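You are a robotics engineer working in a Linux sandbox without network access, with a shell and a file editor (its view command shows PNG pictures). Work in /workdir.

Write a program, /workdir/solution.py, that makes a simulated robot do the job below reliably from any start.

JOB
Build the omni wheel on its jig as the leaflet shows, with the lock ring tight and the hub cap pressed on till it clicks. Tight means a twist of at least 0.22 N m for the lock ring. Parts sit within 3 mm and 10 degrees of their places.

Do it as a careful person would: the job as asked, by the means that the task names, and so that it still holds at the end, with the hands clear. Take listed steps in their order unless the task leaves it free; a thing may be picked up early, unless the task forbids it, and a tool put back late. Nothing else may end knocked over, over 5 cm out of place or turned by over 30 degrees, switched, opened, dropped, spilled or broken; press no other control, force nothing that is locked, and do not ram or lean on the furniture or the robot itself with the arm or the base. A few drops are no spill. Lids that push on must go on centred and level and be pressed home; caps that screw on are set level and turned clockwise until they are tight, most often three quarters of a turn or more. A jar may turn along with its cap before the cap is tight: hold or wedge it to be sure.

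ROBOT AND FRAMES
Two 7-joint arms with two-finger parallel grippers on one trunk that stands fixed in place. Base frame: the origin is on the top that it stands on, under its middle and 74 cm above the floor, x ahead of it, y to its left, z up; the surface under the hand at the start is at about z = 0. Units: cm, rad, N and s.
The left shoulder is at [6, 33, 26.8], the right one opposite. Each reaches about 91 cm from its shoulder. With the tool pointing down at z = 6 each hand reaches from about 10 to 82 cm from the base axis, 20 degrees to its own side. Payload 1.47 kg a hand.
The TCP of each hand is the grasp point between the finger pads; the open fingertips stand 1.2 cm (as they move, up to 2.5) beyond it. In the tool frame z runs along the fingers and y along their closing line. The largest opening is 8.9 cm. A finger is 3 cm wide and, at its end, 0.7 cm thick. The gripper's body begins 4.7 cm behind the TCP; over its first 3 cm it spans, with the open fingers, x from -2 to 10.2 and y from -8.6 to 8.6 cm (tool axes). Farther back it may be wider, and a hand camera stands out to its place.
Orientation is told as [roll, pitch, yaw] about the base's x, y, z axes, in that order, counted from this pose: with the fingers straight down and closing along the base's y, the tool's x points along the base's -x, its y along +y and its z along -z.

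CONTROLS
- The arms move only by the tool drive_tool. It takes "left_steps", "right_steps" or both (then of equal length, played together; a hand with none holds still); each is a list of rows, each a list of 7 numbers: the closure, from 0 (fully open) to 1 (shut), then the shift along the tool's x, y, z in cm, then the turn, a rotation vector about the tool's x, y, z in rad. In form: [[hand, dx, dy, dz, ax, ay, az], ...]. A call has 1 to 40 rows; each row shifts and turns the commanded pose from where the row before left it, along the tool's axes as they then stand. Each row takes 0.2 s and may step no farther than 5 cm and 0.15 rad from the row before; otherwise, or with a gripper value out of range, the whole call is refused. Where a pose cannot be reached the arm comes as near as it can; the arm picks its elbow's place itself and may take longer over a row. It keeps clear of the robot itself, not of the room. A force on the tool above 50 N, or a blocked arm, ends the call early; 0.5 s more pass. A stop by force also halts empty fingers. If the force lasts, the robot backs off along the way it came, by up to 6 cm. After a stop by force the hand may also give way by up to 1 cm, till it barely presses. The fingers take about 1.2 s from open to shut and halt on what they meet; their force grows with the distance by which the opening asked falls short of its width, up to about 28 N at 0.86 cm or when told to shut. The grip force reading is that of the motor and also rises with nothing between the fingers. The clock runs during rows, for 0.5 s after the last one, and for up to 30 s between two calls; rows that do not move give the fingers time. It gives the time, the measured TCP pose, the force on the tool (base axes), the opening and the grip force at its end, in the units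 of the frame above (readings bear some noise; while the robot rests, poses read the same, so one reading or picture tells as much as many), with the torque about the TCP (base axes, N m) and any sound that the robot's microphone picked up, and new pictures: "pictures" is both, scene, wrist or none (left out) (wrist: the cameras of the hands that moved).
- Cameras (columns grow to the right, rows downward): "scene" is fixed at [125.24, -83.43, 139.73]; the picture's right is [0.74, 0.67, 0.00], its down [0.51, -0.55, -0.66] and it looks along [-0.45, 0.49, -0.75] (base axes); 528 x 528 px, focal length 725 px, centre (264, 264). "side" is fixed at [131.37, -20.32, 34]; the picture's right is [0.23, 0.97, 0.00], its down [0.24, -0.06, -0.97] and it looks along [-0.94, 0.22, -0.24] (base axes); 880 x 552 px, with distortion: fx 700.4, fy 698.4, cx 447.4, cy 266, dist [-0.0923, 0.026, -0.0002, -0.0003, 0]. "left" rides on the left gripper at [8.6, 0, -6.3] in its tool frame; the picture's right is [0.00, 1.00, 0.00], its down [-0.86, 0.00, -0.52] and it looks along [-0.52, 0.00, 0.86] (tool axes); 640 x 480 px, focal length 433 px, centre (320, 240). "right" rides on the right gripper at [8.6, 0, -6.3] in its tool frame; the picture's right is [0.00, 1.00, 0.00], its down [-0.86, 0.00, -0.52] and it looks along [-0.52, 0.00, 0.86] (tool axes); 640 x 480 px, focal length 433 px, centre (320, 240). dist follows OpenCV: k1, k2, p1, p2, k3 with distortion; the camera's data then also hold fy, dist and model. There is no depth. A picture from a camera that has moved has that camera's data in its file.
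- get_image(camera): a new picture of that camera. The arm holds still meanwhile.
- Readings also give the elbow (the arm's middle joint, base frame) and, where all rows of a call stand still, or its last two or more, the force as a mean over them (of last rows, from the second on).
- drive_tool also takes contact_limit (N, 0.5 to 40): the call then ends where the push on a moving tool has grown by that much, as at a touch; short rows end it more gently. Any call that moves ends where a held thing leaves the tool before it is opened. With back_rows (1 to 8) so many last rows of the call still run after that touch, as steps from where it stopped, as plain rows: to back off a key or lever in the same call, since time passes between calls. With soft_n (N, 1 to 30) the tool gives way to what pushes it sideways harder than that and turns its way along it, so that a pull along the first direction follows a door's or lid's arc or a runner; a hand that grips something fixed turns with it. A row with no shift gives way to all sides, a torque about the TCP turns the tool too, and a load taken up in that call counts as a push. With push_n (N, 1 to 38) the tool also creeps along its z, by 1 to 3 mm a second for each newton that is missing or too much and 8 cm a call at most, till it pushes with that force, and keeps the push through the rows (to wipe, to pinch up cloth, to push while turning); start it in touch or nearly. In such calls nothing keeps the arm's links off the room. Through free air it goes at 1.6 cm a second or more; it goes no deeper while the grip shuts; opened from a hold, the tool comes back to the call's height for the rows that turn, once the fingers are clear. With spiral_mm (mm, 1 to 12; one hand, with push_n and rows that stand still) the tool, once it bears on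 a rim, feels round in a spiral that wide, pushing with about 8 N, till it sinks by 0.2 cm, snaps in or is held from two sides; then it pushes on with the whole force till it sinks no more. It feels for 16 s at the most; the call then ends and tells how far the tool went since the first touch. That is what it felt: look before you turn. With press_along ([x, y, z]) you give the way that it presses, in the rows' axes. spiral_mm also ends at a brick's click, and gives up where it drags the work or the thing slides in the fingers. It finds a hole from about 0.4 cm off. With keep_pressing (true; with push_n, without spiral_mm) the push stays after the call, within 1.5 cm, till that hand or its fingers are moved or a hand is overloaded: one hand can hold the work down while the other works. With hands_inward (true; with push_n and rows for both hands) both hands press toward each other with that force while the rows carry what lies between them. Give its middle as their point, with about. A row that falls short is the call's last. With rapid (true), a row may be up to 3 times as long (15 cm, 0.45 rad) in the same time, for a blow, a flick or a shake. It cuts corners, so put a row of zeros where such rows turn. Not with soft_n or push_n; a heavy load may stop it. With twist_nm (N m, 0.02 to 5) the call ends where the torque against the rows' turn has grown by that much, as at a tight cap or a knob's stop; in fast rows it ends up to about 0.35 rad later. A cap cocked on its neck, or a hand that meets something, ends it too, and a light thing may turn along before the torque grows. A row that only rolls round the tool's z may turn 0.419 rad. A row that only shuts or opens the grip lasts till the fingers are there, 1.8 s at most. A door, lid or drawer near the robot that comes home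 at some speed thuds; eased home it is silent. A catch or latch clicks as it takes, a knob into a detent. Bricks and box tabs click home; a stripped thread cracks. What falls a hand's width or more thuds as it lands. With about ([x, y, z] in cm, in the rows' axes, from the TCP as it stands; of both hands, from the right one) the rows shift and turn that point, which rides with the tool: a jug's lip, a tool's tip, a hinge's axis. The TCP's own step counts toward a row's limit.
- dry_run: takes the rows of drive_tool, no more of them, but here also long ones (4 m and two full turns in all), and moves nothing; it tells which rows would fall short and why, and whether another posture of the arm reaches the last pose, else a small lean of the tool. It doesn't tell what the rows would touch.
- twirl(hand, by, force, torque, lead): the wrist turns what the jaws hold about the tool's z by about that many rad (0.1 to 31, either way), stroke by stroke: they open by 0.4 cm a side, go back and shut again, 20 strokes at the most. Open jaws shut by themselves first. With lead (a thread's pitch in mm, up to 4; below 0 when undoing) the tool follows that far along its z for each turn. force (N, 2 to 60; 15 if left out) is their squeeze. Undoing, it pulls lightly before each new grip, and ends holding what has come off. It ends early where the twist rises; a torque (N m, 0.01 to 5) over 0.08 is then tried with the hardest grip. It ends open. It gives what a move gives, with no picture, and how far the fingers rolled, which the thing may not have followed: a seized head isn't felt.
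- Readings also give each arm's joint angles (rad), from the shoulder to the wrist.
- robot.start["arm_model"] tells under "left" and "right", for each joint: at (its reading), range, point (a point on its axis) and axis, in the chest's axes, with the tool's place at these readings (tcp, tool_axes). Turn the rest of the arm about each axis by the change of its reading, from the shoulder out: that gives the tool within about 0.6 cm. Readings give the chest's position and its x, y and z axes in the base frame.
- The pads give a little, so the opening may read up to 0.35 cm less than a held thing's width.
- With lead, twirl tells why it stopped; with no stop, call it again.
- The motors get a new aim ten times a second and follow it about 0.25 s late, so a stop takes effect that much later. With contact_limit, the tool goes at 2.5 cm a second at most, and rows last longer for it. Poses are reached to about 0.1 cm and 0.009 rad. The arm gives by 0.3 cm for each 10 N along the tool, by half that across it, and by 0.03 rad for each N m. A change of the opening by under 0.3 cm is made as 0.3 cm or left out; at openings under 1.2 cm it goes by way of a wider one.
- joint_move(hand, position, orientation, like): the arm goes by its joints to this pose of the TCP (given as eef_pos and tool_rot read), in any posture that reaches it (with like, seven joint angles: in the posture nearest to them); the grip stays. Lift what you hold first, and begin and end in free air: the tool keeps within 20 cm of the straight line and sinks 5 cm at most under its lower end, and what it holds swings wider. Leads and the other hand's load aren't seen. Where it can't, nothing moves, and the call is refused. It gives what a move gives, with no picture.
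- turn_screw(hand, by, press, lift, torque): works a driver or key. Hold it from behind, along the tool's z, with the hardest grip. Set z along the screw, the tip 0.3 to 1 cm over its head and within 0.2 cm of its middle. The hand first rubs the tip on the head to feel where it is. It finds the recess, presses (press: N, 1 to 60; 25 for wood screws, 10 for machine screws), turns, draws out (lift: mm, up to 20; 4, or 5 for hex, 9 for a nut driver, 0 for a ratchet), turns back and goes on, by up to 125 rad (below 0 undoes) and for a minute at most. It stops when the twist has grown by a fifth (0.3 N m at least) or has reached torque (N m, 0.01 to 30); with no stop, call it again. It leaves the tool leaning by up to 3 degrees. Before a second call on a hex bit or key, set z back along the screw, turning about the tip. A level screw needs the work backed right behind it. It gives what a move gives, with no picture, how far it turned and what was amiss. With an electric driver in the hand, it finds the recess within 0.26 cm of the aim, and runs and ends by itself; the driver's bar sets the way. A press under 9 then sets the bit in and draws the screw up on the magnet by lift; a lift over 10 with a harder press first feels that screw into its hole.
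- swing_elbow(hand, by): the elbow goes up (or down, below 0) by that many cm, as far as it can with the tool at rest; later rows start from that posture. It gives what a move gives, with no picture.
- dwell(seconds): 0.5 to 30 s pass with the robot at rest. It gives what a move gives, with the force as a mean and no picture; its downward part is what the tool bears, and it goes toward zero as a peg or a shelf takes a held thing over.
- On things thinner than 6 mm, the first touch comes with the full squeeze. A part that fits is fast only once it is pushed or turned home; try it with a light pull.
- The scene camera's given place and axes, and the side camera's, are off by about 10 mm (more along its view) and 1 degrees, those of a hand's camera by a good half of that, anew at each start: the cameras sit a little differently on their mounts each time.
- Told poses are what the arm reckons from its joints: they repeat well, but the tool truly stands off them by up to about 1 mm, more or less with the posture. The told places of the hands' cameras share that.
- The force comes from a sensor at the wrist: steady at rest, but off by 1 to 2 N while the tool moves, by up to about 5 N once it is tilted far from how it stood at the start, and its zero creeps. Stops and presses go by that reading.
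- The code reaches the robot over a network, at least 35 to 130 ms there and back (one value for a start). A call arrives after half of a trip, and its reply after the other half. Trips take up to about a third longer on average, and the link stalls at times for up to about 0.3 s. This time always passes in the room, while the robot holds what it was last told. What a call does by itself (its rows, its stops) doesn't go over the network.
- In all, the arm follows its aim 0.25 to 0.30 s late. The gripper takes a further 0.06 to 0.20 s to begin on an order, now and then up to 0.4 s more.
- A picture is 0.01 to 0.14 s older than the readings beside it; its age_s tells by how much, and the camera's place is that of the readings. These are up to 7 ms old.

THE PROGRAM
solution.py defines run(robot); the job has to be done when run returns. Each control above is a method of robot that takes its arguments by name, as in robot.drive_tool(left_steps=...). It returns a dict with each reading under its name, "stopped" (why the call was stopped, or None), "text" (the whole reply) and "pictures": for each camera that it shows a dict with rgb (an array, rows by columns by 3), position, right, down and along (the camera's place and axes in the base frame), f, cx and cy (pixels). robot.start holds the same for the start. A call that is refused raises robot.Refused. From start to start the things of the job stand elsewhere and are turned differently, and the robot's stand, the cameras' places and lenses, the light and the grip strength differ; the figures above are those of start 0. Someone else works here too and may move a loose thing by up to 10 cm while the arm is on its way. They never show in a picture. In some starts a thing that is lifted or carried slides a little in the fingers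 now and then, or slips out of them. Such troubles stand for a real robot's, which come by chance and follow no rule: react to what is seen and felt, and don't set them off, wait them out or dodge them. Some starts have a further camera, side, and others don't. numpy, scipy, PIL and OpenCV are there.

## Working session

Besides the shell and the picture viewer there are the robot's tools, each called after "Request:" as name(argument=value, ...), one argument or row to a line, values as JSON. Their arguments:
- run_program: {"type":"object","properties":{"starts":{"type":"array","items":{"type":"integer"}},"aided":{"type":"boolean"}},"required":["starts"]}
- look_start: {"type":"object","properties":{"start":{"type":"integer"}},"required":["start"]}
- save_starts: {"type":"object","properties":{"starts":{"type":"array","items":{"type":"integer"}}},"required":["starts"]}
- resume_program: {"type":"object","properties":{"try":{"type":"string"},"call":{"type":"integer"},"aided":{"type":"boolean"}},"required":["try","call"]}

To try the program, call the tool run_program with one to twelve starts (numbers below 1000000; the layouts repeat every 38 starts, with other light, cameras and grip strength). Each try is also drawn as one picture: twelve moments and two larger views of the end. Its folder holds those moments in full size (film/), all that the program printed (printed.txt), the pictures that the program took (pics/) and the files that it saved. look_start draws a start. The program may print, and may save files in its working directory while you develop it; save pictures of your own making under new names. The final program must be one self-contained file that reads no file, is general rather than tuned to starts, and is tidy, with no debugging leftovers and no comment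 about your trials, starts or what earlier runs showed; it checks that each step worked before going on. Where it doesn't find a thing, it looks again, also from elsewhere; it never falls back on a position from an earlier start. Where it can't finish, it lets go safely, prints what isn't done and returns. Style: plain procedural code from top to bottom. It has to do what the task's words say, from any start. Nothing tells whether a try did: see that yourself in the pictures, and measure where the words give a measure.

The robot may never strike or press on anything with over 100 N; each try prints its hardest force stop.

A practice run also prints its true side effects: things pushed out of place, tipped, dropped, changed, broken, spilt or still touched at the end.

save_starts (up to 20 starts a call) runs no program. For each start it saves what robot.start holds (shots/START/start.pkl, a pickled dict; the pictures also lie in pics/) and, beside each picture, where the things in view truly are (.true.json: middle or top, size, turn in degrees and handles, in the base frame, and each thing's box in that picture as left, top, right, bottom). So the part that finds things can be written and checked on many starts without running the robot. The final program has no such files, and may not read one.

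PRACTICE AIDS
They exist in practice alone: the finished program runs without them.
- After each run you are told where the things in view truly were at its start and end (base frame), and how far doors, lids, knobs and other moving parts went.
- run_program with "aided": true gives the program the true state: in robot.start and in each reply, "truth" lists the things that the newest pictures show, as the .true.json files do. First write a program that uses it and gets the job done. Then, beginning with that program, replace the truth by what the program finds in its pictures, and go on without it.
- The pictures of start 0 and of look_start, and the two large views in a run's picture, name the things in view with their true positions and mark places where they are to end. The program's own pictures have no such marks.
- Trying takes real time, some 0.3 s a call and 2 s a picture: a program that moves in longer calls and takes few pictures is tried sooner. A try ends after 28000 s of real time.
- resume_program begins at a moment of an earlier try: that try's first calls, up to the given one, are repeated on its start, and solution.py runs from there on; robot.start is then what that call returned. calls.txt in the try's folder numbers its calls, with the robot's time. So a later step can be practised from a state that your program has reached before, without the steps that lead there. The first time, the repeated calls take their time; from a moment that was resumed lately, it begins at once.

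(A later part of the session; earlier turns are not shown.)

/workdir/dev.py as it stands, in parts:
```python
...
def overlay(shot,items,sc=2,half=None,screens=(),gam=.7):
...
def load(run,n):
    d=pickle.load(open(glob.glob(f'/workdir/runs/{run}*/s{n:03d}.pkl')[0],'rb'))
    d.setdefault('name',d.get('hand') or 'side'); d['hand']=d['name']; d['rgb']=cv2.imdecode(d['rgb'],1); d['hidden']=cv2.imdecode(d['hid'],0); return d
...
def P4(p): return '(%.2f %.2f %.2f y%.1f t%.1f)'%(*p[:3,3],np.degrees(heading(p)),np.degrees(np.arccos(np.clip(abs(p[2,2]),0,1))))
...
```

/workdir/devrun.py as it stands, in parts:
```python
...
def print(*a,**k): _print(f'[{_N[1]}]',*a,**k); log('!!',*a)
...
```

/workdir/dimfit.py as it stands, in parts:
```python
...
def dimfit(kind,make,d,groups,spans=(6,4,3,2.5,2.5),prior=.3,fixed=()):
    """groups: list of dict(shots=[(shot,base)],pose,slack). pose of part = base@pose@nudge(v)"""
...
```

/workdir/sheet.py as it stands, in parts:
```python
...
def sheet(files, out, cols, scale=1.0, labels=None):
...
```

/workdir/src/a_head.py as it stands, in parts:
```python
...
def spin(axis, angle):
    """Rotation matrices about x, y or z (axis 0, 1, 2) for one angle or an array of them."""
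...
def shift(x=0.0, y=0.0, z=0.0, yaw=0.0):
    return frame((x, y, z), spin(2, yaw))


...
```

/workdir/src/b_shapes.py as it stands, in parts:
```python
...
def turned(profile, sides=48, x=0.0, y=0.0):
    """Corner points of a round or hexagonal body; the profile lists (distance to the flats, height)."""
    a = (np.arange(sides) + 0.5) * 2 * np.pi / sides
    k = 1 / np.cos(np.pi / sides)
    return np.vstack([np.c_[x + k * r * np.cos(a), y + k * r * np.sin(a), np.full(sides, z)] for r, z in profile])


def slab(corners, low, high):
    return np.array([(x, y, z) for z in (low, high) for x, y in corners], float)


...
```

View /workdir/start0/pics/000_scene.png

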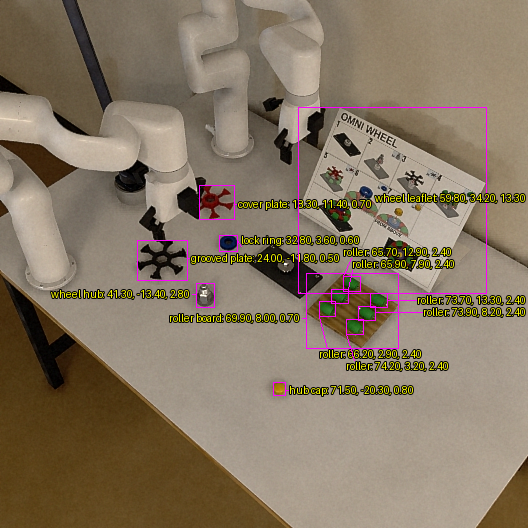

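```bash
cd /workdir && ls runs/017_start0 | head -100; cat sheet.py; cat t15.py; cat dimfit.py; sed -n 1,140p runs/017_start1/printed.txt | cut -c1-200
```

```text
calls.txt
film
film.png
pics
printed.txt
s001.pkl
s002.pkl
s003.pkl
s004.pkl
s005.pkl
s006.pkl
s007.pkl
s008.pkl
s009.pkl
s010.pkl
s011.pkl
s012.pkl
s013.pkl
s014.pkl
s015.pkl
s016.pkl
s017.pkl
s018.pkl
s019.pkl
s020.pkl
s021.pkl
s022.pkl
s023.pkl
s024.pkl
s025.pkl
s026.pkl
s027.pkl
s028.pkl
s029.pkl
s030.pkl
s031.pkl
s032.pkl
s033.pkl
s034.pkl
s035.pkl
s036.pkl
s037.pkl
s038.pkl
s039.pkl
s040.pkl
s041.pkl
s042.pkl
s043.pkl
s044.pkl
s045.pkl
s046.pkl
s047.pkl
s048.pkl
s049.pkl
s050.pkl
s051.pkl
s052.pkl
s053.pkl
s054.pkl
s055.pkl
s056.pkl
s057.pkl
s058.pkl
s059.pkl
s060.pkl
s061.pkl
s062.pkl
s063.pkl
s064.pkl
s065.pkl
s066.pkl
s067.pkl
s068.pkl
s069.pkl
s070.pkl
s071.pkl
s072.pkl
s073.pkl
s074.pkl
s075.pkl
s076.pkl
s077.pkl
s078.pkl
s079.pkl
s080.pkl
s081.pkl
s082.pkl
s083.pkl
s084.pkl
s085.pkl
s086.pkl
s087.pkl
s088.pkl
s089.pkl
s090.pkl
s091.pkl
s092.pkl
s093.pkl
s094.pkl
s095.pkl
import sys, cv2, numpy as np
def sheet(files, out, cols, scale=1.0, labels=None):
    ims=[]
    for i,f in enumerate(files):
        im=cv2.imread(f) if isinstance(f,str) else f.copy()
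        if scale!=1: im=cv2.resize(im,None,fx=scale,fy=scale,interpolation=cv2.INTER_AREA if scale<1 else cv2.INTER_CUBIC)
        lab = labels[i] if labels else (f if isinstance(f,str) else '')
        cv2.putText(im,str(lab)[-40:],(4,16),0,0.5,(0,255,255),1)
        ims.append(im)
    h=max(i.shape[0] for i in ims); w=max(i.shape[1] for i in ims)
    rows=(len(ims)+cols-1)//cols
    S=np.zeros((rows*h,cols*w,3),np.uint8)
    for k,im in enumerate(ims):
        S[(k//cols)*h:(k//cols)*h+im.shape[0],(k%cols)*w:(k%cols)*w+im.shape[1]]=im
    cv2.imwrite(out,S)
if __name__=='__main__':
    sheet(sys.argv[4:],sys.argv[1],int(sys.argv[2]),float(sys.argv[3]))
from dev import *
import dev,re,collections
R=collections.defaultdict(list)
for run in ('017_start0','017_start1'):
  for l in open(f'runs/{run}/printed.txt'):
    m=re.search(r'fit (\w+) roller \[([\d, ]+)\] \(([-\d.]+) ([-\d.]+)',l)
    if not m: continue
    S=[load(run,int(n)) for n in m[2].split(',')]; restore(S[-1]); T=tp(S[-1],'roller',(float(m[3]),float(m[4])))
    if T is None or (m[1]=='inspect' and abs(T[2,3]-4.3)>.05) or (m[1] in('take','locate') and T[2,3]>3): continue
    scr=[p for n,b in BUILT.items() for p in pieces(*b)]
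    for sh in (5,):
        dev.SHARP=sh
        fr=freedom('roller',.5,.5,.1*(m[1] in('inspect','seen_in_hand')),.1)
        p,s=fit(S,'roller',T,fr,scr,(10,6,4,3,2.5))
        R[m[1]+str(len(S)),sh].append(np.r_[between(T,p)*[1,1,1,57,57,57],s])
for k in sorted(R):
    a=np.array(R[k]); print(k,len(a),'mean',a.mean(0).round(2),'sd',a.std(0).round(2))
a=np.array(R['seen_in_hand1',5]); print(a[np.abs(a[:,5])>4].round(1)[:12])
from dev import *
import dev
from scipy.optimize import least_squares
_ap=dev.apply
def ap(pose,p): return _ap(pose,np.asarray(p,float)[...,:3])
def dimfit(kind,make,d,groups,spans=(6,4,3,2.5,2.5),prior=.3,fixed=()):
    """groups: list of dict(shots=[(shot,base)],pose,slack). pose of part = base@pose@nudge(v)"""
    d=np.array(d,float); dinit=d.copy(); vs=np.zeros((len(groups),6))
    for span in spans:
        base=make(d); ders=[make(d+1e-3*np.eye(len(d))[i]) for i in range(len(d))]
        SHAPES[kind]=[np.hstack([b]+[(D[k]-b)/1e-3 for D in ders]) for k,b in enumerate(base)]
        dev.apply=ap; _vs=np.vstack
        np.vstack=lambda L:_vs([x for x in L if len(x)] or L[:1])
        E=[[edges(s,kind,B@g['pose']@nudge(v),span,g.get('screens',())) for s,B in g['shots']] for g,v in zip(groups,vs)]
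        np.vstack=_vs; dev.apply=_ap; d0=d.copy()
        def res(x,raw=False):
            dd=x[:len(d)]; o=[]
            for g,v,Eg in zip(groups,x[len(d):].reshape(-1,6),E):
                for (s,B),(p,n,t,f) in zip(g['shots'],Eg):
                    if len(p)==0: continue
                    pp=p[:,:3]+np.einsum('nkj,k->nj',p[:,3:].reshape(len(p),-1,3),dd-d0)
                    o.append(((project(s,_ap(B@g['pose']@nudge(v),pp))-t)*n).sum(1)[f])
            o=np.concatenate(o); 
            if raw: return o
            c=span*.25; o=np.sign(o)*c*np.sqrt(np.log1p((o/c)**2))
            w=np.full(len(d),1/prior); w[list(fixed)]=1e3
            return np.concatenate([o,(dd-dinit)*w]+[v/np.maximum(g['slack'],1e-5) for g,v in zip(groups,x[len(d):].reshape(-1,6))])
        r=least_squares(res,np.r_[d,vs.ravel()],max_nfev=15); d=r.x[:len(d)]; vs=r.x[len(d):].reshape(-1,6)
    SHAPES[kind]=make(d); o=res(r.x,True)
    print(kind,'dims',d,'med',np.median(np.abs(o)).round(3),'in',np.mean(np.abs(o)<1.2).round(2))
    return d,[g['pose']@nudge(v) for g,v in zip(groups,vs)]
V=lambda p:between(np.eye(4),p)
[0 t=0 r=6] fence (52.00 20.40 0.00 y-43.7 t0.0) 1.5
[15 t=40 r=40]   fit calibrate jig [2, 3, 4, 5] (25.85 4.61 0.00 y135.1 t0.2) 0.93  [ 0.04  0.12 -0.13 -0.28  0.01  0.04]
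[24 t=72 r=77] fence (51.40 21.00 0.00 y-43.7 t0.0) 1.5
[42 t=115 r=116]   fit calibrate jig [7, 8, 9, 10] (25.76 4.54 -0.00 y134.9 t0.1) 0.92  [ 0.53 -0.3  -0.57  0.26  0.2   0.31]
hub: no hand reaches it
[44 t=115 r=129] plan_grip hub (31.95 14.23 0.00 y0.0 t0.0) left tilt 0.0 direct True q [ 0.63 -0.08  0.    2.78  0.    0.44  2.2 ]
[48 t=128 r=134]   fit locate hub [13] (31.84 14.82 0.00 y23.4 t0.0) 0.67   err 0.04 0.02 0.00 yaw -3 
[48 t=128 r=135] plan_grip hub (31.84 14.82 0.00 y23.4 t0.0) left tilt 0.0 direct True q [ 0.61 -0.1  -0.    2.8  -0.    0.44  0.5 ]
[53 t=135 r=139]   fit take hub [13, 14] (31.81 14.73 -0.05 y24.9 t0.0) 0.79   err 0.01 -0.07 -0.05 yaw -1 
[53 t=135 r=139]   fit take hub [14] (31.83 14.72 0.00 y25.7 t0.0) 0.85   err 0.03 -0.08 0.00 yaw -0 
[58 t=141 r=144]   fit take hub [15] (31.81 14.66 0.00 y25.9 t0.0) 0.91   err 0.01 -0.04 0.00 yaw -0 
[58 t=141 r=144]   fit seen_in_hand hub [15] (31.82 14.66 -0.01 y25.9 t0.3) 0.91   err 0.02 -0.04 -0.01 yaw -0 
[62 t=146 r=148]   fit seen_in_hand hub [16] (25.88 4.65 9.55 y14.9 t0.3) 0.91   err -0.02 -0.05 -0.05 yaw -0 
[62 t=146 r=148] check_load [-0.01 -0.01 -0.27  0.   -0.   -0.01] w 2.79
[62 t=146 r=148]   fit remeasure jig [16] (25.82 4.52 0.00 y134.9 t0.0) 0.99  
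[65 t=150 r=152]   fit seen_in_hand hub [17] (25.81 4.42 4.56 y14.7 t0.4) 0.89   err 0.01 -0.08 0.06 yaw -0 
[65 t=150 r=152] check_load [-0.03 -0.04 -0.2   0.    0.   -0.  ] w 2.79
[67 t=153 r=155]     drive_tool {'contact_limit': 4} (25.78 4.61 6.83 y-14.9 t0.2) F [-0.4, -0.1, -0.2] T [-0.04, 0.0, 0.0] stopped in row 10 (left hand): touch
[67 t=153 r=155] bring (25.82 4.52 2.50 y14.9 t0.0) part (25.79 4.51 2.57 y15.2 t0.1) q [ 0.91 -0.1   0.05  2.68  0.    0.56  0.7 ]
[74 t=159 r=160]   fit inspect hub [18, 19] (25.87 4.51 2.55 y15.0 t0.3) 0.85   err 0.07 -0.09 0.05 yaw 0 
[74 t=159 r=160] mount =========== hub done
[74 t=159 r=160] plan_grip grooved plate (-10.67 17.23 0.00 y45.8 t0.0) left tilt 0.0 direct True q [ 2.23 -0.3   0.22  3.09  0.19  0.35  1.49]
[79 t=166 r=167]   fit locate grooved plate [20] (-9.37 18.19 0.00 y44.8 t0.0) 0.91   err -0.07 -0.11 0.00 yaw -0 
[79 t=166 r=167] plan_grip grooved plate (-9.37 18.19 0.00 y44.8 t0.0) left tilt 0.0 direct True q [-2.92 -1.12 -1.47  3.02 -1.41  1.13  1.4 ]
[90 t=195 r=198]   fit take grooved plate [20, 21] (-9.38 18.21 -0.04 y44.8 t0.0) 0.42   err 0.82 9.01 -0.04 yaw -3 
[90 t=195 r=198]   fit take grooved plate [21] (-9.00 17.97 0.00 y39.3 t0.0) 0.01   err 1.20 8.77 0.00 yaw -9 
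grooved plate: it has been moved
[92 t=198 r=200] plan_grip grooved plate (-9.28 18.17 0.00 y45.8 t0.0) left tilt 0.0 direct True q [-2.93 -1.12 -1.47  3.03 -1.41  1.14  1.41]
[96 t=201 r=204]   fit locate grooved plate [22] (-10.28 9.13 0.00 y47.7 t0.0) 0.73   err -0.08 -0.07 0.00 yaw -0 
[96 t=201 r=206] plan_grip grooved plate (-10.28 9.13 0.00 y47.7 t0.0) left tilt -0.5 direct False q [ 1.22 -0.15  1.23  2.82 -0.71  0.56 -0.8 ]
grooved plate: no free way for the left arm
[97 t=205 r=228] plan_grip grooved plate (-10.07 9.59 0.00 y45.8 t0.0) right tilt -0.5 direct False q [ 1.28  0.69  0.62  1.83 -0.14  1.17  0.63]
[105 t=240 r=249]   fit locate grooved plate [23] (-10.16 9.31 0.00 y48.1 t0.0) 0.83   err 0.04 0.11 0.00 yaw 0 
[105 t=240 r=250] plan_grip grooved plate (-10.16 9.31 0.00 y48.1 t0.0) right tilt -0.5 direct False q [ 1.24  0.71  0.68  1.83 -0.19  1.19  0.64]
[110 t=247 r=254]   fit take grooved plate [23, 24] (-10.17 9.27 -0.04 y48.1 t0.0) 0.83   err 0.03 0.07 -0.04 yaw 0 
[110 t=247 r=254]   fit take grooved plate [24] (-10.15 9.30 0.00 y48.1 t0.0) 0.78   err 0.05 0.10 0.00 yaw 0 
[115 t=253 r=259]   fit take grooved plate [25] (-10.22 9.25 0.00 y48.1 t0.0) 0.74   err -0.02 0.05 0.00 yaw 0 
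[115 t=253 r=259]   fit seen_in_hand grooved plate [25] (-10.21 9.30 0.02 y48.3 t0.2) 0.81   err -0.01 0.10 0.02 yaw 0 
[120 t=261 r=269]   fit seen_in_hand grooved plate [26] (20.55 -12.26 8.51 y-59.5 t3.0) 0.79   err 0.15 0.04 0.31 yaw 1 tilt 3 
[120 t=261 r=269] check_load [-0.02  0.03 -0.48 -0.    0.    0.  ] w 4.81
[123 t=266 r=274]     drive_tool {'contact_limit': 3} (20.76 -12.63 3.49 y-30.4 t28.7) F [-0.4, -0.7, 1.0] T [0.09, -0.05, -0.02] stopped in row 5 (right hand): touch
[125 t=268 r=276] plan_grip grooved plate (20.54 -12.42 -0.01 y-60.2 t0.2) left tilt 0.0 direct True q [1.25 0.38 0.01 2.22 0.   0.54 1.78]
grooved plate: no free way for the left arm
[154 t=346 r=368] plan_grip grooved plate (20.29 -12.35 0.00 y57.3 t0.0) left tilt 0.0 direct True q [ 1.27  0.38 -0.    2.22  0.    0.54 -2.45]
[164 t=366 r=383]   fit locate grooved plate [38] (20.33 -12.44 0.00 y59.6 t0.0) 0.82   err -0.07 0.06 0.00 yaw -0 
[164 t=366 r=383] plan_grip grooved plate (20.33 -12.44 0.00 y59.6 t0.0) left tilt 0.0 direct True q [ 1.27  0.38 -0.    2.22  0.    0.54 -2.41]
[169 t=371 r=387]   fit take grooved plate [38, 39] (20.35 -12.45 -0.04 y59.6 t0.0) 0.85   err -0.05 0.05 -0.04 yaw -0 
[169 t=371 r=387]   fit take grooved plate [39] (20.34 -12.44 0.00 y59.6 t0.0) 0.86   err -0.06 0.06 0.00 yaw -0 
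[174 t=378 r=392]   fit take grooved plate [40] (20.16 -12.42 0.00 y59.7 t0.0) 0.80   err -0.04 -0.02 0.00 yaw -0 
[174 t=378 r=392]   fit seen_in_hand grooved plate [40] (20.16 -12.42 0.00 y59.7 t0.2) 0.81   err -0.04 -0.02 0.00 yaw -0 
[178 t=382 r=397]   fit seen_in_hand grooved plate [41] (25.92 4.54 12.09 y75.2 t0.4) 0.86   err -0.08 0.04 -0.01 yaw 0 
[178 t=382 r=397] check_load [-0.05 -0.    0.01 -0.   -0.   -0.  ] w 6.8
[178 t=382 r=397]   fit remeasure hub [41] (25.75 4.61 2.50 y15.1 t0.0) 0.90   err -0.05 0.01 0.00 yaw 0 
[181 t=384 r=400]   fit seen_in_hand grooved plate [42] (25.76 4.54 8.77 y74.7 t0.1) 0.86   err -0.04 0.04 0.07 yaw -0 
[181 t=384 r=400] check_load [-0.   -0.    0.03 -0.   -0.    0.  ] w 6.8
[183 t=390 r=406]     drive_tool {'contact_limit': 4} (25.88 4.56 5.82 y165.3 t0.2) F [-0.3, 0.4, 0.1] T [-0.03, 0.0, 0.0] stopped in row 22 (left hand): touch
[183 t=390 r=406] bring (25.75 4.61 3.70 y75.1 t0.0) part (25.79 4.58 3.74 y75.2 t0.2) q [ 0.95 -0.07  0.01  2.69  0.    0.51 -2.44]
[190 t=396 r=411]   fit inspect grooved plate [43, 44] (25.81 4.61 3.66 y74.7 t0.3) 0.59   err -0.09 0.01 -0.04 yaw -0 
[190 t=396 r=411] mount =========== grooved plate done
[190 t=396 r=411] plan_grip roller (37.20 -16.41 2.35 y0.0 t0.0) left tilt 0.0 direct True q [ 1.01  0.61  0.    1.74 -0.    0.79 -2.13]
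[195 t=402 r=415]   fit locate roller [45] (36.63 -16.38 2.73 y-22.5 t0.0) 0.79   err -0.37 0.02 0.33 yaw -1 
[195 t=402 r=415] plan_grip roller (36.63 -16.38 2.73 y-22.5 t0.0) left tilt 0.0 direct True q [ 1.02  0.59  0.    1.76 -0.    0.79 -2.52]
[200 t=408 r=419]   fit take roller [45, 46] (36.86 -16.38 2.38 y-22.9 t0.0) 0.77   err -0.14 0.02 -0.02 yaw -1 
[200 t=408 r=419]   fit take roller [46] (36.86 -16.37 2.38 y-22.9 t0.0) 0.83   err -0.14 0.03 -0.02 yaw -1 
[205 t=414 r=423]   fit take roller [47] (36.87 -16.38 2.38 y-22.4 t0.0) 0.89   err -0.13 0.02 -0.02 yaw -0 
[205 t=414 r=423]   fit seen_in_hand roller [47] (37.02 -16.44 2.22 y-22.4 t2.6) 0.85   err 0.02 -0.04 -0.18 yaw -0 
[209 t=418 r=429]   fit seen_in_hand roller [48] (24.47 -0.44 11.20 y-15.6 t0.8) 0.85   err -0.03 -0.04 0.00 yaw 1 
[209 t=418 r=429] check_load [ 0.    0.02 -0.04  0.   -0.   -0.01] w 2.72
[209 t=418 r=429]   fit remeasure grooved plate [48] (25.76 4.61 3.70 y74.8 t0.0) 0.57   err -0.14 0.01 0.00 yaw -0 
[212 t=421 r=432]   fit seen_in_hand roller [49] (24.40 -0.34 6.04 y-15.3 t1.9) 0.86   err -0.10 0.06 0.04 yaw -8 
[212 t=421 r=432] check_load [ 0.    0.02  0.02 -0.    0.08 -0.01] w 2.72
[214 t=423 r=435] bring (24.40 -0.40 5.00 y-15.2 t0.0) part (24.40 -0.46 5.02 y-15.2 t0.2) q [ 1.06 -0.03  0.03  2.61 -0.12  0.51 -2.22]
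[221 t=429 r=440]   fit inspect roller [50, 51] (24.30 -0.34 4.69 y-14.8 t6.0) 0.72   err -0.30 0.06 0.39 yaw -1 
roller: it doesn't sit right
[221 t=429 r=441] plan_grip roller (24.30 -0.34 4.69 y-14.8 t6.0) left tilt -0.2 direct True q [ 0.87 -0.02  0.21  2.61 -0.14  0.5  -2.2 ]
[225 t=433 r=445]   fit locate roller [52] (24.26 -0.36 4.71 y-16.1 t0.0) 0.73   err -0.34 0.04 0.41 yaw -2 
[225 t=433 r=445] plan_grip roller (24.26 -0.36 4.71 y-16.1 t0.0) left tilt -0.1 direct True q [ 1.23 -0.03 -0.15  2.62 -0.16  0.49 -2.19]
[230 t=439 r=449]   fit take roller [52, 53] (24.41 -0.40 4.44 y-14.6 t0.0) 0.71   err -0.19 0.00 0.14 yaw -1 
[230 t=439 r=449]   fit take roller [53] (24.39 -0.39 4.44 y-14.9 t0.0) 0.67   err -0.21 0.01 0.14 yaw -1 
[232 t=442 r=452]     drive_tool {'contact_limit': 5} (24.46 -0.55 7.02 y165.1 t5.6) F [-0.5, -0.6, 1.8] T [0.04, 0.03, 0.02] stopped in row 2 (left hand): touch
[235 t=445 r=455]   fit take roller [54] (23.92 -0.19 4.44 y-16.3 t0.0) 0.38   err -0.58 0.21 0.44 yaw 2 tilt 88 
roller: the grip is not right
[237 t=448 r=459] plan_grip roller (44.56 -19.65 2.35 y0.0 t0.0) left tilt 0.0 direct True q [ 0.94  0.83  0.    1.35 -0.    0.96 -2.2 ]
[242 t=453 r=464]   fit locate roller [55] (44.15 -19.33 2.62 y-22.5 t0.0) 0.79   err -0.25 -0.03 0.22 yaw -0 
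[242 t=453 r=464] plan_grip roller (44.15 -19.33 2.62 y-22.5 t0.0) left tilt 0.0 direct True q [ 0.94  0.81  0.    1.38 -0.    0.95  0.55]
[247 t=461 r=469]   fit take roller [55, 56] (44.38 -19.37 2.26 y-20.5 t0.0) 0.71   err -0.02 -0.07 -0.14 yaw 1 
[247 t=461 r=469]   fit take roller [56] (44.38 -19.38 2.26 y-20.3 t0.0) 0.61   err -0.02 -0.08 -0.14 yaw 2 
[252 t=468 r=474]   fit take roller [57] (44.37 -19.40 2.26 y-20.6 t0.0) 0.90   err -0.03 0.00 -0.14 yaw 1 
[252 t=468 r=474]   fit seen_in_hand roller [57] (44.28 -19.35 2.14 y-20.4 t2.6) 0.89   err -0.12 0.05 -0.26 yaw 2 
[257 t=474 r=482]   fit seen_in_hand roller [58] (27.26 9.55 11.41 y-17.2 t2.6) 0.88   err 0.06 -0.15 0.11 yaw 1 
[257 t=474 r=482] check_load [ 0.02 -0.08  0.01  0.   -0.09 -0.03] w 2.68
[257 t=474 r=482]   fit remeasure grooved plate [58] (25.82 4.56 3.70 y70.4 t0.0) 0.47   err 0.02 -0.04 0.00 yaw 0 
[260 t=476 r=485]   fit seen_in_hand roller [59] (27.84 9.41 6.22 y-18.9 t0.4) 0.88   err 0.24 -0.19 0.12 yaw -26 tilt 95 
[260 t=476 r=485] check_load [ 0.1  -0.06  0.15  0.   -0.13 -0.03] w 2.68
[262 t=479 r=488] bring (27.57 9.46 5.00 y-19.6 t0.0) part (27.56 9.47 5.08 y-19.7 t0.2) q [ 0.84 -0.12 -0.04  2.67  0.08  0.71  0.42]
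[269 t=485 r=494]   fit inspect roller [60, 61] (28.05 9.24 4.69 y-23.4 t3.8) 0.67   err 0.25 -0.16 0.39 yaw -0 
roller: it doesn't sit right
[269 t=485 r=494] plan_grip roller (28.05 9.24 4.69 y-23.4 t3.8) left tilt 0.0 direct True q [ 0.82 -0.21  0.02  2.81 -0.06  0.48  0.47]
[273 t=489 r=498]   fit locate roller [62] (28.03 9.22 4.80 y-23.1 t0.0) 0.76   err 0.23 -0.18 0.50 yaw -0 
[273 t=489 r=498] plan_grip roller (28.03 9.22 4.80 y-23.1 t0.0) left tilt 0.0 direct True q [ 0.82 -0.18 -0.    2.76 -0.    0.56  0.42]
[278 t=494 r=501]   fit take roller [62, 63] (27.98 9.23 4.61 y-23.1 t0.0) 0.77   err 0.18 -0.17 0.31 yaw -0 
[278 t=494 r=501]   fit take roller [63] (28.01 9.21 4.61 y-23.4 t0.0) 0.78   err 0.21 -0.19 0.31 yaw -0 
[280 t=498 r=504]     drive_tool {'contact_limit': 5} (28.02 9.19 7.01 y-23.1 t0.4) F [0.1, 0.5, 1.1] T [0.01, 0.09, -0.02] stopped in row 2 (left hand): touch
[283 t=500 r=508]   fit take roller [64] (28.21 8.97 4.61 y-24.9 t0.0) 0.47   err 0.41 -0.33 0.41 yaw -1 
roller: the grip is not right
[285 t=503 r=512] plan_grip roller (35.15 -21.13 2.35 y0.0 t0.0) left tilt 0.0 direct True q [ 1.08  0.7  -0.    1.58  0.    0.86  1.08]
[290 t=509 r=517]   fit locate roller [65] (35.53 -21.16 2.93 y-21.4 t0.0) 0.77   err 0.43 -0.16 0.53 yaw 1 
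[290 t=509 r=517] plan_grip roller (35.53 -21.16 2.93 y-21.4 t0.0) left tilt 0.0 direct True q [ 1.07  0.7  -0.    1.57  0.    0.87  0.7 ]
[295 t=516 r=521]   fit take roller [65, 66] (35.16 -21.15 2.37 y-21.0 t0.0) 0.69   err 0.06 -0.15 -0.03 yaw 1 
[295 t=516 r=521]   fit take roller [66] (35.17 -21.17 2.37 y-20.8 t0.0) 0.65   err 0.07 -0.17 -0.03 yaw 1 
[300 t=521 r=527]   fit take roller [67] (35.19 -21.26 2.37 y-20.8 t0.0) 0.67   err 0.09 -0.16 -0.03 yaw 9 
[300 t=521 r=527]   fit seen_in_hand roller [67] (34.99 -21.16 2.19 y-20.6 t0.9) 0.86   err -0.11 -0.06 -0.21 yaw 9 
[305 t=527 r=533]   fit seen_in_hand roller [68] (27.57 9.44 11.37 y-20.5 t2.1) 0.84   err 0.07 -0.16 0.07 yaw 10 
[305 t=527 r=533] check_load [ 0.   -0.04  0.   -0.   -0.   -0.02] w 2.68
[305 t=527 r=533]   fit remeasure grooved plate [68] (25.78 4.50 3.70 y67.9 t0.0) 0.47   err -0.02 -0.10 0.00 yaw -0 
[308 t=530 r=537]   fit seen_in_hand roller [69] (27.94 9.24 6.50 y-22.1 t0.2) 0.49   err 0.14 -0.16 0.10 yaw 14 
[308 t=530 r=537] check_load [ 0.08 -0.03  0.06 -0.   -0.   -0.03] w 2.68
[310 t=532 r=540]     drive_tool {'contact_limit': 4} (27.61 9.33 8.45 y-20.7 t0.3) F [-1.7, 0.0, 3.7] T [-0.06, 0.13, 0.0] stopped in row 2 (left hand): touch
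[313 t=534 r=542]   fit seen_in_hand roller [70] (27.59 9.42 9.31 y-21.7 t2.0) 0.62   err 0.09 -0.18 0.11 yaw 0 
[313 t=534 r=542] check_load [ 0.   -0.03  0.09 -0.    0.   -0.02] w 2.68
[313 t=534 r=542]   fit remeasure grooved plate [70] (25.82 4.45 3.70 y67.1 t0.0) 0.18   err 0.02 -0.05 0.00 yaw -6 
[316 t=536 r=545]   fit seen_in_hand roller [71] (27.93 9.04 5.64 y-11.9 t8.9) 0.38   err 0.23 -0.36 -0.46 yaw 13 
roller: it has shifted in the fingers
[320 t=540 r=549]   fit seen_in_hand roller [72] (23.17 -7.92 8.95 y-29.1 t2.5) 0.79   err -0.03 -0.12 -0.05 yaw 2 
[320 t=540 r=549] check_load [ 0.   -0.01  0.15  0.   -0.   -0.01] w 2.68
[323 t=545 r=553]     drive_tool {'contact_limit': 3} (23.24 -7.90 3.42 y-29.4 t0.3) F [0.3, -0.2, -0.2] T [0.02, 0.08, 0.01] stopped in row 5 (left hand): touch
[325 t=548 r=555] plan_grip roller (23.20 -8.01 1.39 y-29.8 t0.3) left tilt 0.0 direct True q [ 1.17  0.26 -0.    2.35 -0.    0.53  0.65]
[329 t=551 r=558]   fit locate roller [73] (23.51 1.10 2.76 y-11.2 t0.0) 0.59   err -0.89 1.50 -1.54 yaw 4 
[329 t=551 r=558] plan_grip roller (23.51 1.10 2.76 y-11.2 t0.0) left tilt 0.1 direct True q [ 1.13 -0.01 -0.04  2.68 -0.19  0.42  1.06]
[334 t=557 r=562]   fit take roller [73, 74] (23.79 0.40 3.46 y-9.4 t0.0) 0.24   err -0.61 0.80 -0.84 yaw 6 
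[334 t=557 r=562]   fit take roller [74] (23.72 -0.34 3.46 y-10.1 t0.0) 0.50   err -0.68 0.06 -0.84 yaw 5 
roller: it has been moved
[336 t=559 r=564] plan_grip roller (43.09 -24.16 2.35 y0.0 t0.0) left tilt 0.0 direct True q [ 1.    0.95 -0.    1.13  0.    1.05 -2.15]
[341 t=567 r=570]   fit locate roller [75] (42.40 -24.08 2.41 y-22.5 t0.0) 0.89   err -0.10 0.02 0.01 yaw -1 
[341 t=567 r=570] plan_grip roller (42.40 -24.08 2.41 y-22.5 t0.0) left tilt 0.0 direct True q [ 1.    0.93  0.    1.17 -0.    1.04 -2.53]
[346 t=572 r=573]   fit take roller [75, 76] (42.45 -24.08 2.34 y-22.9 t0.0) 0.85   err -0.05 0.02 -0.06 yaw -1 
[346 t=572 r=573]   fit take roller [76] (42.46 -24.07 2.34 y-22.9 t0.0) 0.78   err -0.04 0.03 -0.06 yaw -1 
[351 t=578 r=578]   fit take roller [77] (42.58 -24.11 2.34 y-22.2 t0.0) 0.91   err -0.02 -0.01 -0.06 yaw 1 
[351 t=578 r=578]   fit seen_in_hand roller [77] (42.60 -24.12 2.31 y-22.2 t1.3) 0.94   err -0.00 -0.02 -0.09 yaw 1 
[356 t=586 r=587]   fit seen_in_hand roller [78] (20.58 3.69 11.43 y97.6 t0.4) 0.83   err -0.02 -0.11 0.03 yaw 2 
```

```bash
cd /workdir && cat > t17.py <<'E'
from dimfit import *
import dev
MOUNT['right']=np.array([-0.121,-0.013,-0.527,-0.008,-0.005,0.007])
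S={n:load('011',n) for n in range(1,14)}
ims=[]
cp=shift(18.3,11.4,0,np.radians(-5)); rp=shift(32.8,3.6)
p,s=fit([S[i] for i in (1,2,3,4)],'cover plate',cp,[.5,.5,0,0,0,.1],spans=(10,6,4,3,2.5)); print(P4(p),s)
r,s=fit([S[i] for i in (10,11,12,13)],'lock ring',rp,[.5,.5,0,0,0,0],spans=(10,6,4,3,2.5)); print(P4(r),s)
for i in (1,2,3,4): ims.append(overlay(S[i],[('cover plate',p)],1,240))
for i in (10,11,12,13): ims.append(overlay(S[i],[('lock ring',r)],2,120))
sheet(ims,'pics/a.png',4,0.8,labels=list(range(8)))
E
python3 t17.py; grep -n -i -E "twist|rolled|torque" runs/01[2-6]*/printed.txt | cut -c1-330 | tail -12
```

```text
(18.28 11.39 0.00 y-4.6 t0.0) 0.6665259603208105
(32.74 3.59 0.00 y0.0 t0.0) 0.7553816046966731
runs/014_start0/printed.txt:12:  [10 twirl t=228.4] fingers rolled: 6.301 | strokes: 3
runs/014_start0/printed.txt:16:  [13 twirl t=258.8] fingers rolled: 6.301 | strokes: 3
runs/014_start0/printed.txt:20:  [16 twirl t=289.6] fingers rolled: 6.301 | strokes: 3
runs/014_start0/printed.txt:24:  [19 twirl t=320.1] fingers rolled: 6.301 | strokes: 3
runs/014_start0/printed.txt:33:left_ft_torque: [-0.01, 0.04, 0.0]
runs/014_start0/printed.txt:42:right_ft_torque: [-0.06, 0.01, -0.01]
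runs/014_start0/printed.txt:49:fingers rolled: 6.301
runs/015_start0/printed.txt:1:  [2 twirl t=371.6] fingers rolled: 9.442 | strokes: 5 | stopped: the twist at the wrist rose to the torque asked for
runs/015_start0/printed.txt:2:twirl call 2 t 371.6 [49.99   6.47   8.73  -0.001 -0.012  2.04 ] w 6.8 F [-0.2, 0.7, -0.2] T [-0.1, -0.04, -0.01] the twist at the wri
runs/015_start0/printed.txt:10:fingers rolled: 9.442
runs/015_start0/printed.txt:12:stopped: the twist at the wrist rose to the torque asked for 93.46710991859436
```

View /workdir/pics/a.png

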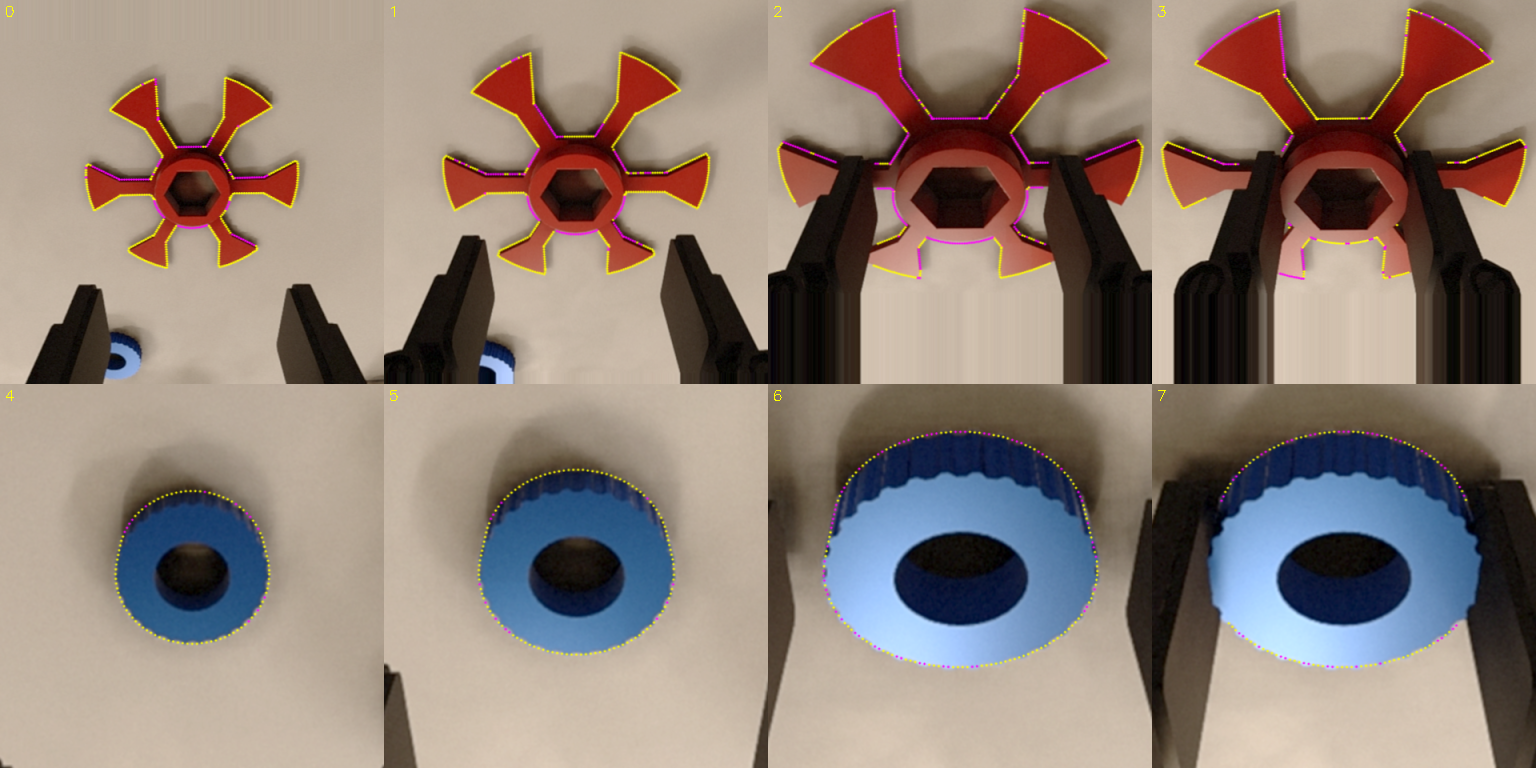

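```bash
cd /workdir && cat > t17.py <<'E'
from dimfit import *
import dev
MOUNT['right']=np.array([-0.121,-0.013,-0.527,-0.008,-0.005,0.007])
S={n:load('011',n) for n in range(1,14)}
I=np.eye(4)
def cov(d):
    R,half,neck,w,hexr,th,br,bh=d
    rim = [(R * np.sin(a), R * np.cos(a)) for a in np.linspace(-half, half, 5)]
    k=np.tan(np.pi/6)
    sector = [slab(rim + [(w, neck), (-w, neck)], 0, th), slab([(-w, 2.3), (w, 2.3), (w, 4.5), (-w, 4.5)], 0, th), slab([(1.46, -0.843), (hexr, -hexr*k), (hexr, hexr*k), (1.46, 0.843)], 0, th)]
    return [p @ spin(2, i * SIXTH) for i in range(6) for p in sector]+[turned([(br,0),(br,bh)])]
cp=shift(18.28,11.39,0,np.radians(-4.6)); rp=shift(32.74,3.59)
d,p=dimfit('cover plate',cov,[6.355,.232,4.38,.43,2.4,.4,2.15,1.4],[dict(shots=[(S[i],I) for i in (1,2,3)],pose=cp,slack=np.array([.5,.5,0,0,0,.1])),dict(shots=[(S[4],I)],pose=cp,slack=np.array([.5,.5,0,0,0,.1]))])
print([P4(x) for x in p])
print(fit([S[i] for i in (1,2,3)],'cover plate',p[0],[.5,.5,0,0,0,.1],spans=(4,3,2.5))[1])
d,p=dimfit('lock ring',lambda d:[turned([(d[0],0),(d[0],d[1])])],[2.27,1.1],[dict(shots=[(S[i],I) for i in (10,11,12)],pose=rp,slack=np.array([.5,.5,0,0,0,0]))])
print([P4(x) for x in p])
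E
python3 t17.py; cat runs/015_start0/printed.txt | cut -c1-400 | head -20
```

```text
cover plate dims [6.328 0.232 4.374 0.415 2.386 0.423 2.173 1.399] med 0.439 in 0.8
['(18.26 11.40 -0.00 y-4.7 t0.0)', '(18.29 11.38 0.00 y-4.7 t0.0)']
0.7592900721020521
lock ring dims [2.249 1.137] med 0.658 in 0.88
['(32.73 3.61 0.00 y-0.0 t0.0)']
  [2 twirl t=371.6] fingers rolled: 9.442 | strokes: 5 | stopped: the twist at the wrist rose to the torque asked for
twirl call 2 t 371.6 [49.99   6.47   8.73  -0.001 -0.012  2.04 ] w 6.8 F [-0.2, 0.7, -0.2] T [-0.1, -0.04, -0.01] the twist at the wri
1.785
dict_keys(['stopped', 'text', 'taken', 'truth', 'pictures']) taken
    TRUTH lock ring [50.0, 6.5, 6.5] 56.0 0 [6.0, 7.1]
    TRUTH cover plate [50.0, 6.5, 5.3] -65.0 0 [4.6, 6.0]
    TRUTH wheel hub [50.0, 6.5, 5.3] 56.0 0 [2.5, 8.1]
    TRUTH hub cap [71.5, -20.3, 0.8] -43.0 0 [0.0, 1.5]
: [[1.0, 0.0, 0.0], [0.0, 1.0, 0.0], [0.0, 0.0, 1.0]]
fingers rolled: 9.442
strokes: 5
stopped: the twist at the wrist rose to the torque asked for 93.46710991859436
   cost 0.1 [ 0.192  0.917 -0.     1.252  0.     0.972  1.762]
hub cap [ 71.5 -20.3   0.    0.    0.    0. ] [ 71.431 -20.372   0.      0.      0.      0.   ] 0.5757575757575758
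[ 71.437 -20.371   0.      0.      0.      0.   ] 0.5421686746987951
at call 16 t 386.5 [ 71.49  -20.58    2.86    0.      0.005   1.569] w 4.48 F [-0.3, 0.4, -0.2] T [-0.06, -0.06, -0.01] None
grip call 19 t 389.3 [ 71.48  -20.55    2.86    0.001   0.007   1.576] w 2.76 F [-0.7, 0.5, -0.2] T [-0.08, -0.11, 0.0] None
    TRUTH hub cap [71.5, -20.3, 0.8] -43.0 0 [0.0, 1.5]
lift call 24 t 393.1 [ 71.39  -20.34   13.86   -0.002  -0.004   1.567] w 2.76 F [-0.4, 0.6, -0.3] T [-0.09, -0.06, 0.0] None
    TRUTH hub cap [71.4, -20.0, 11.7] -44.0 1 [11.0, 12.5]
```

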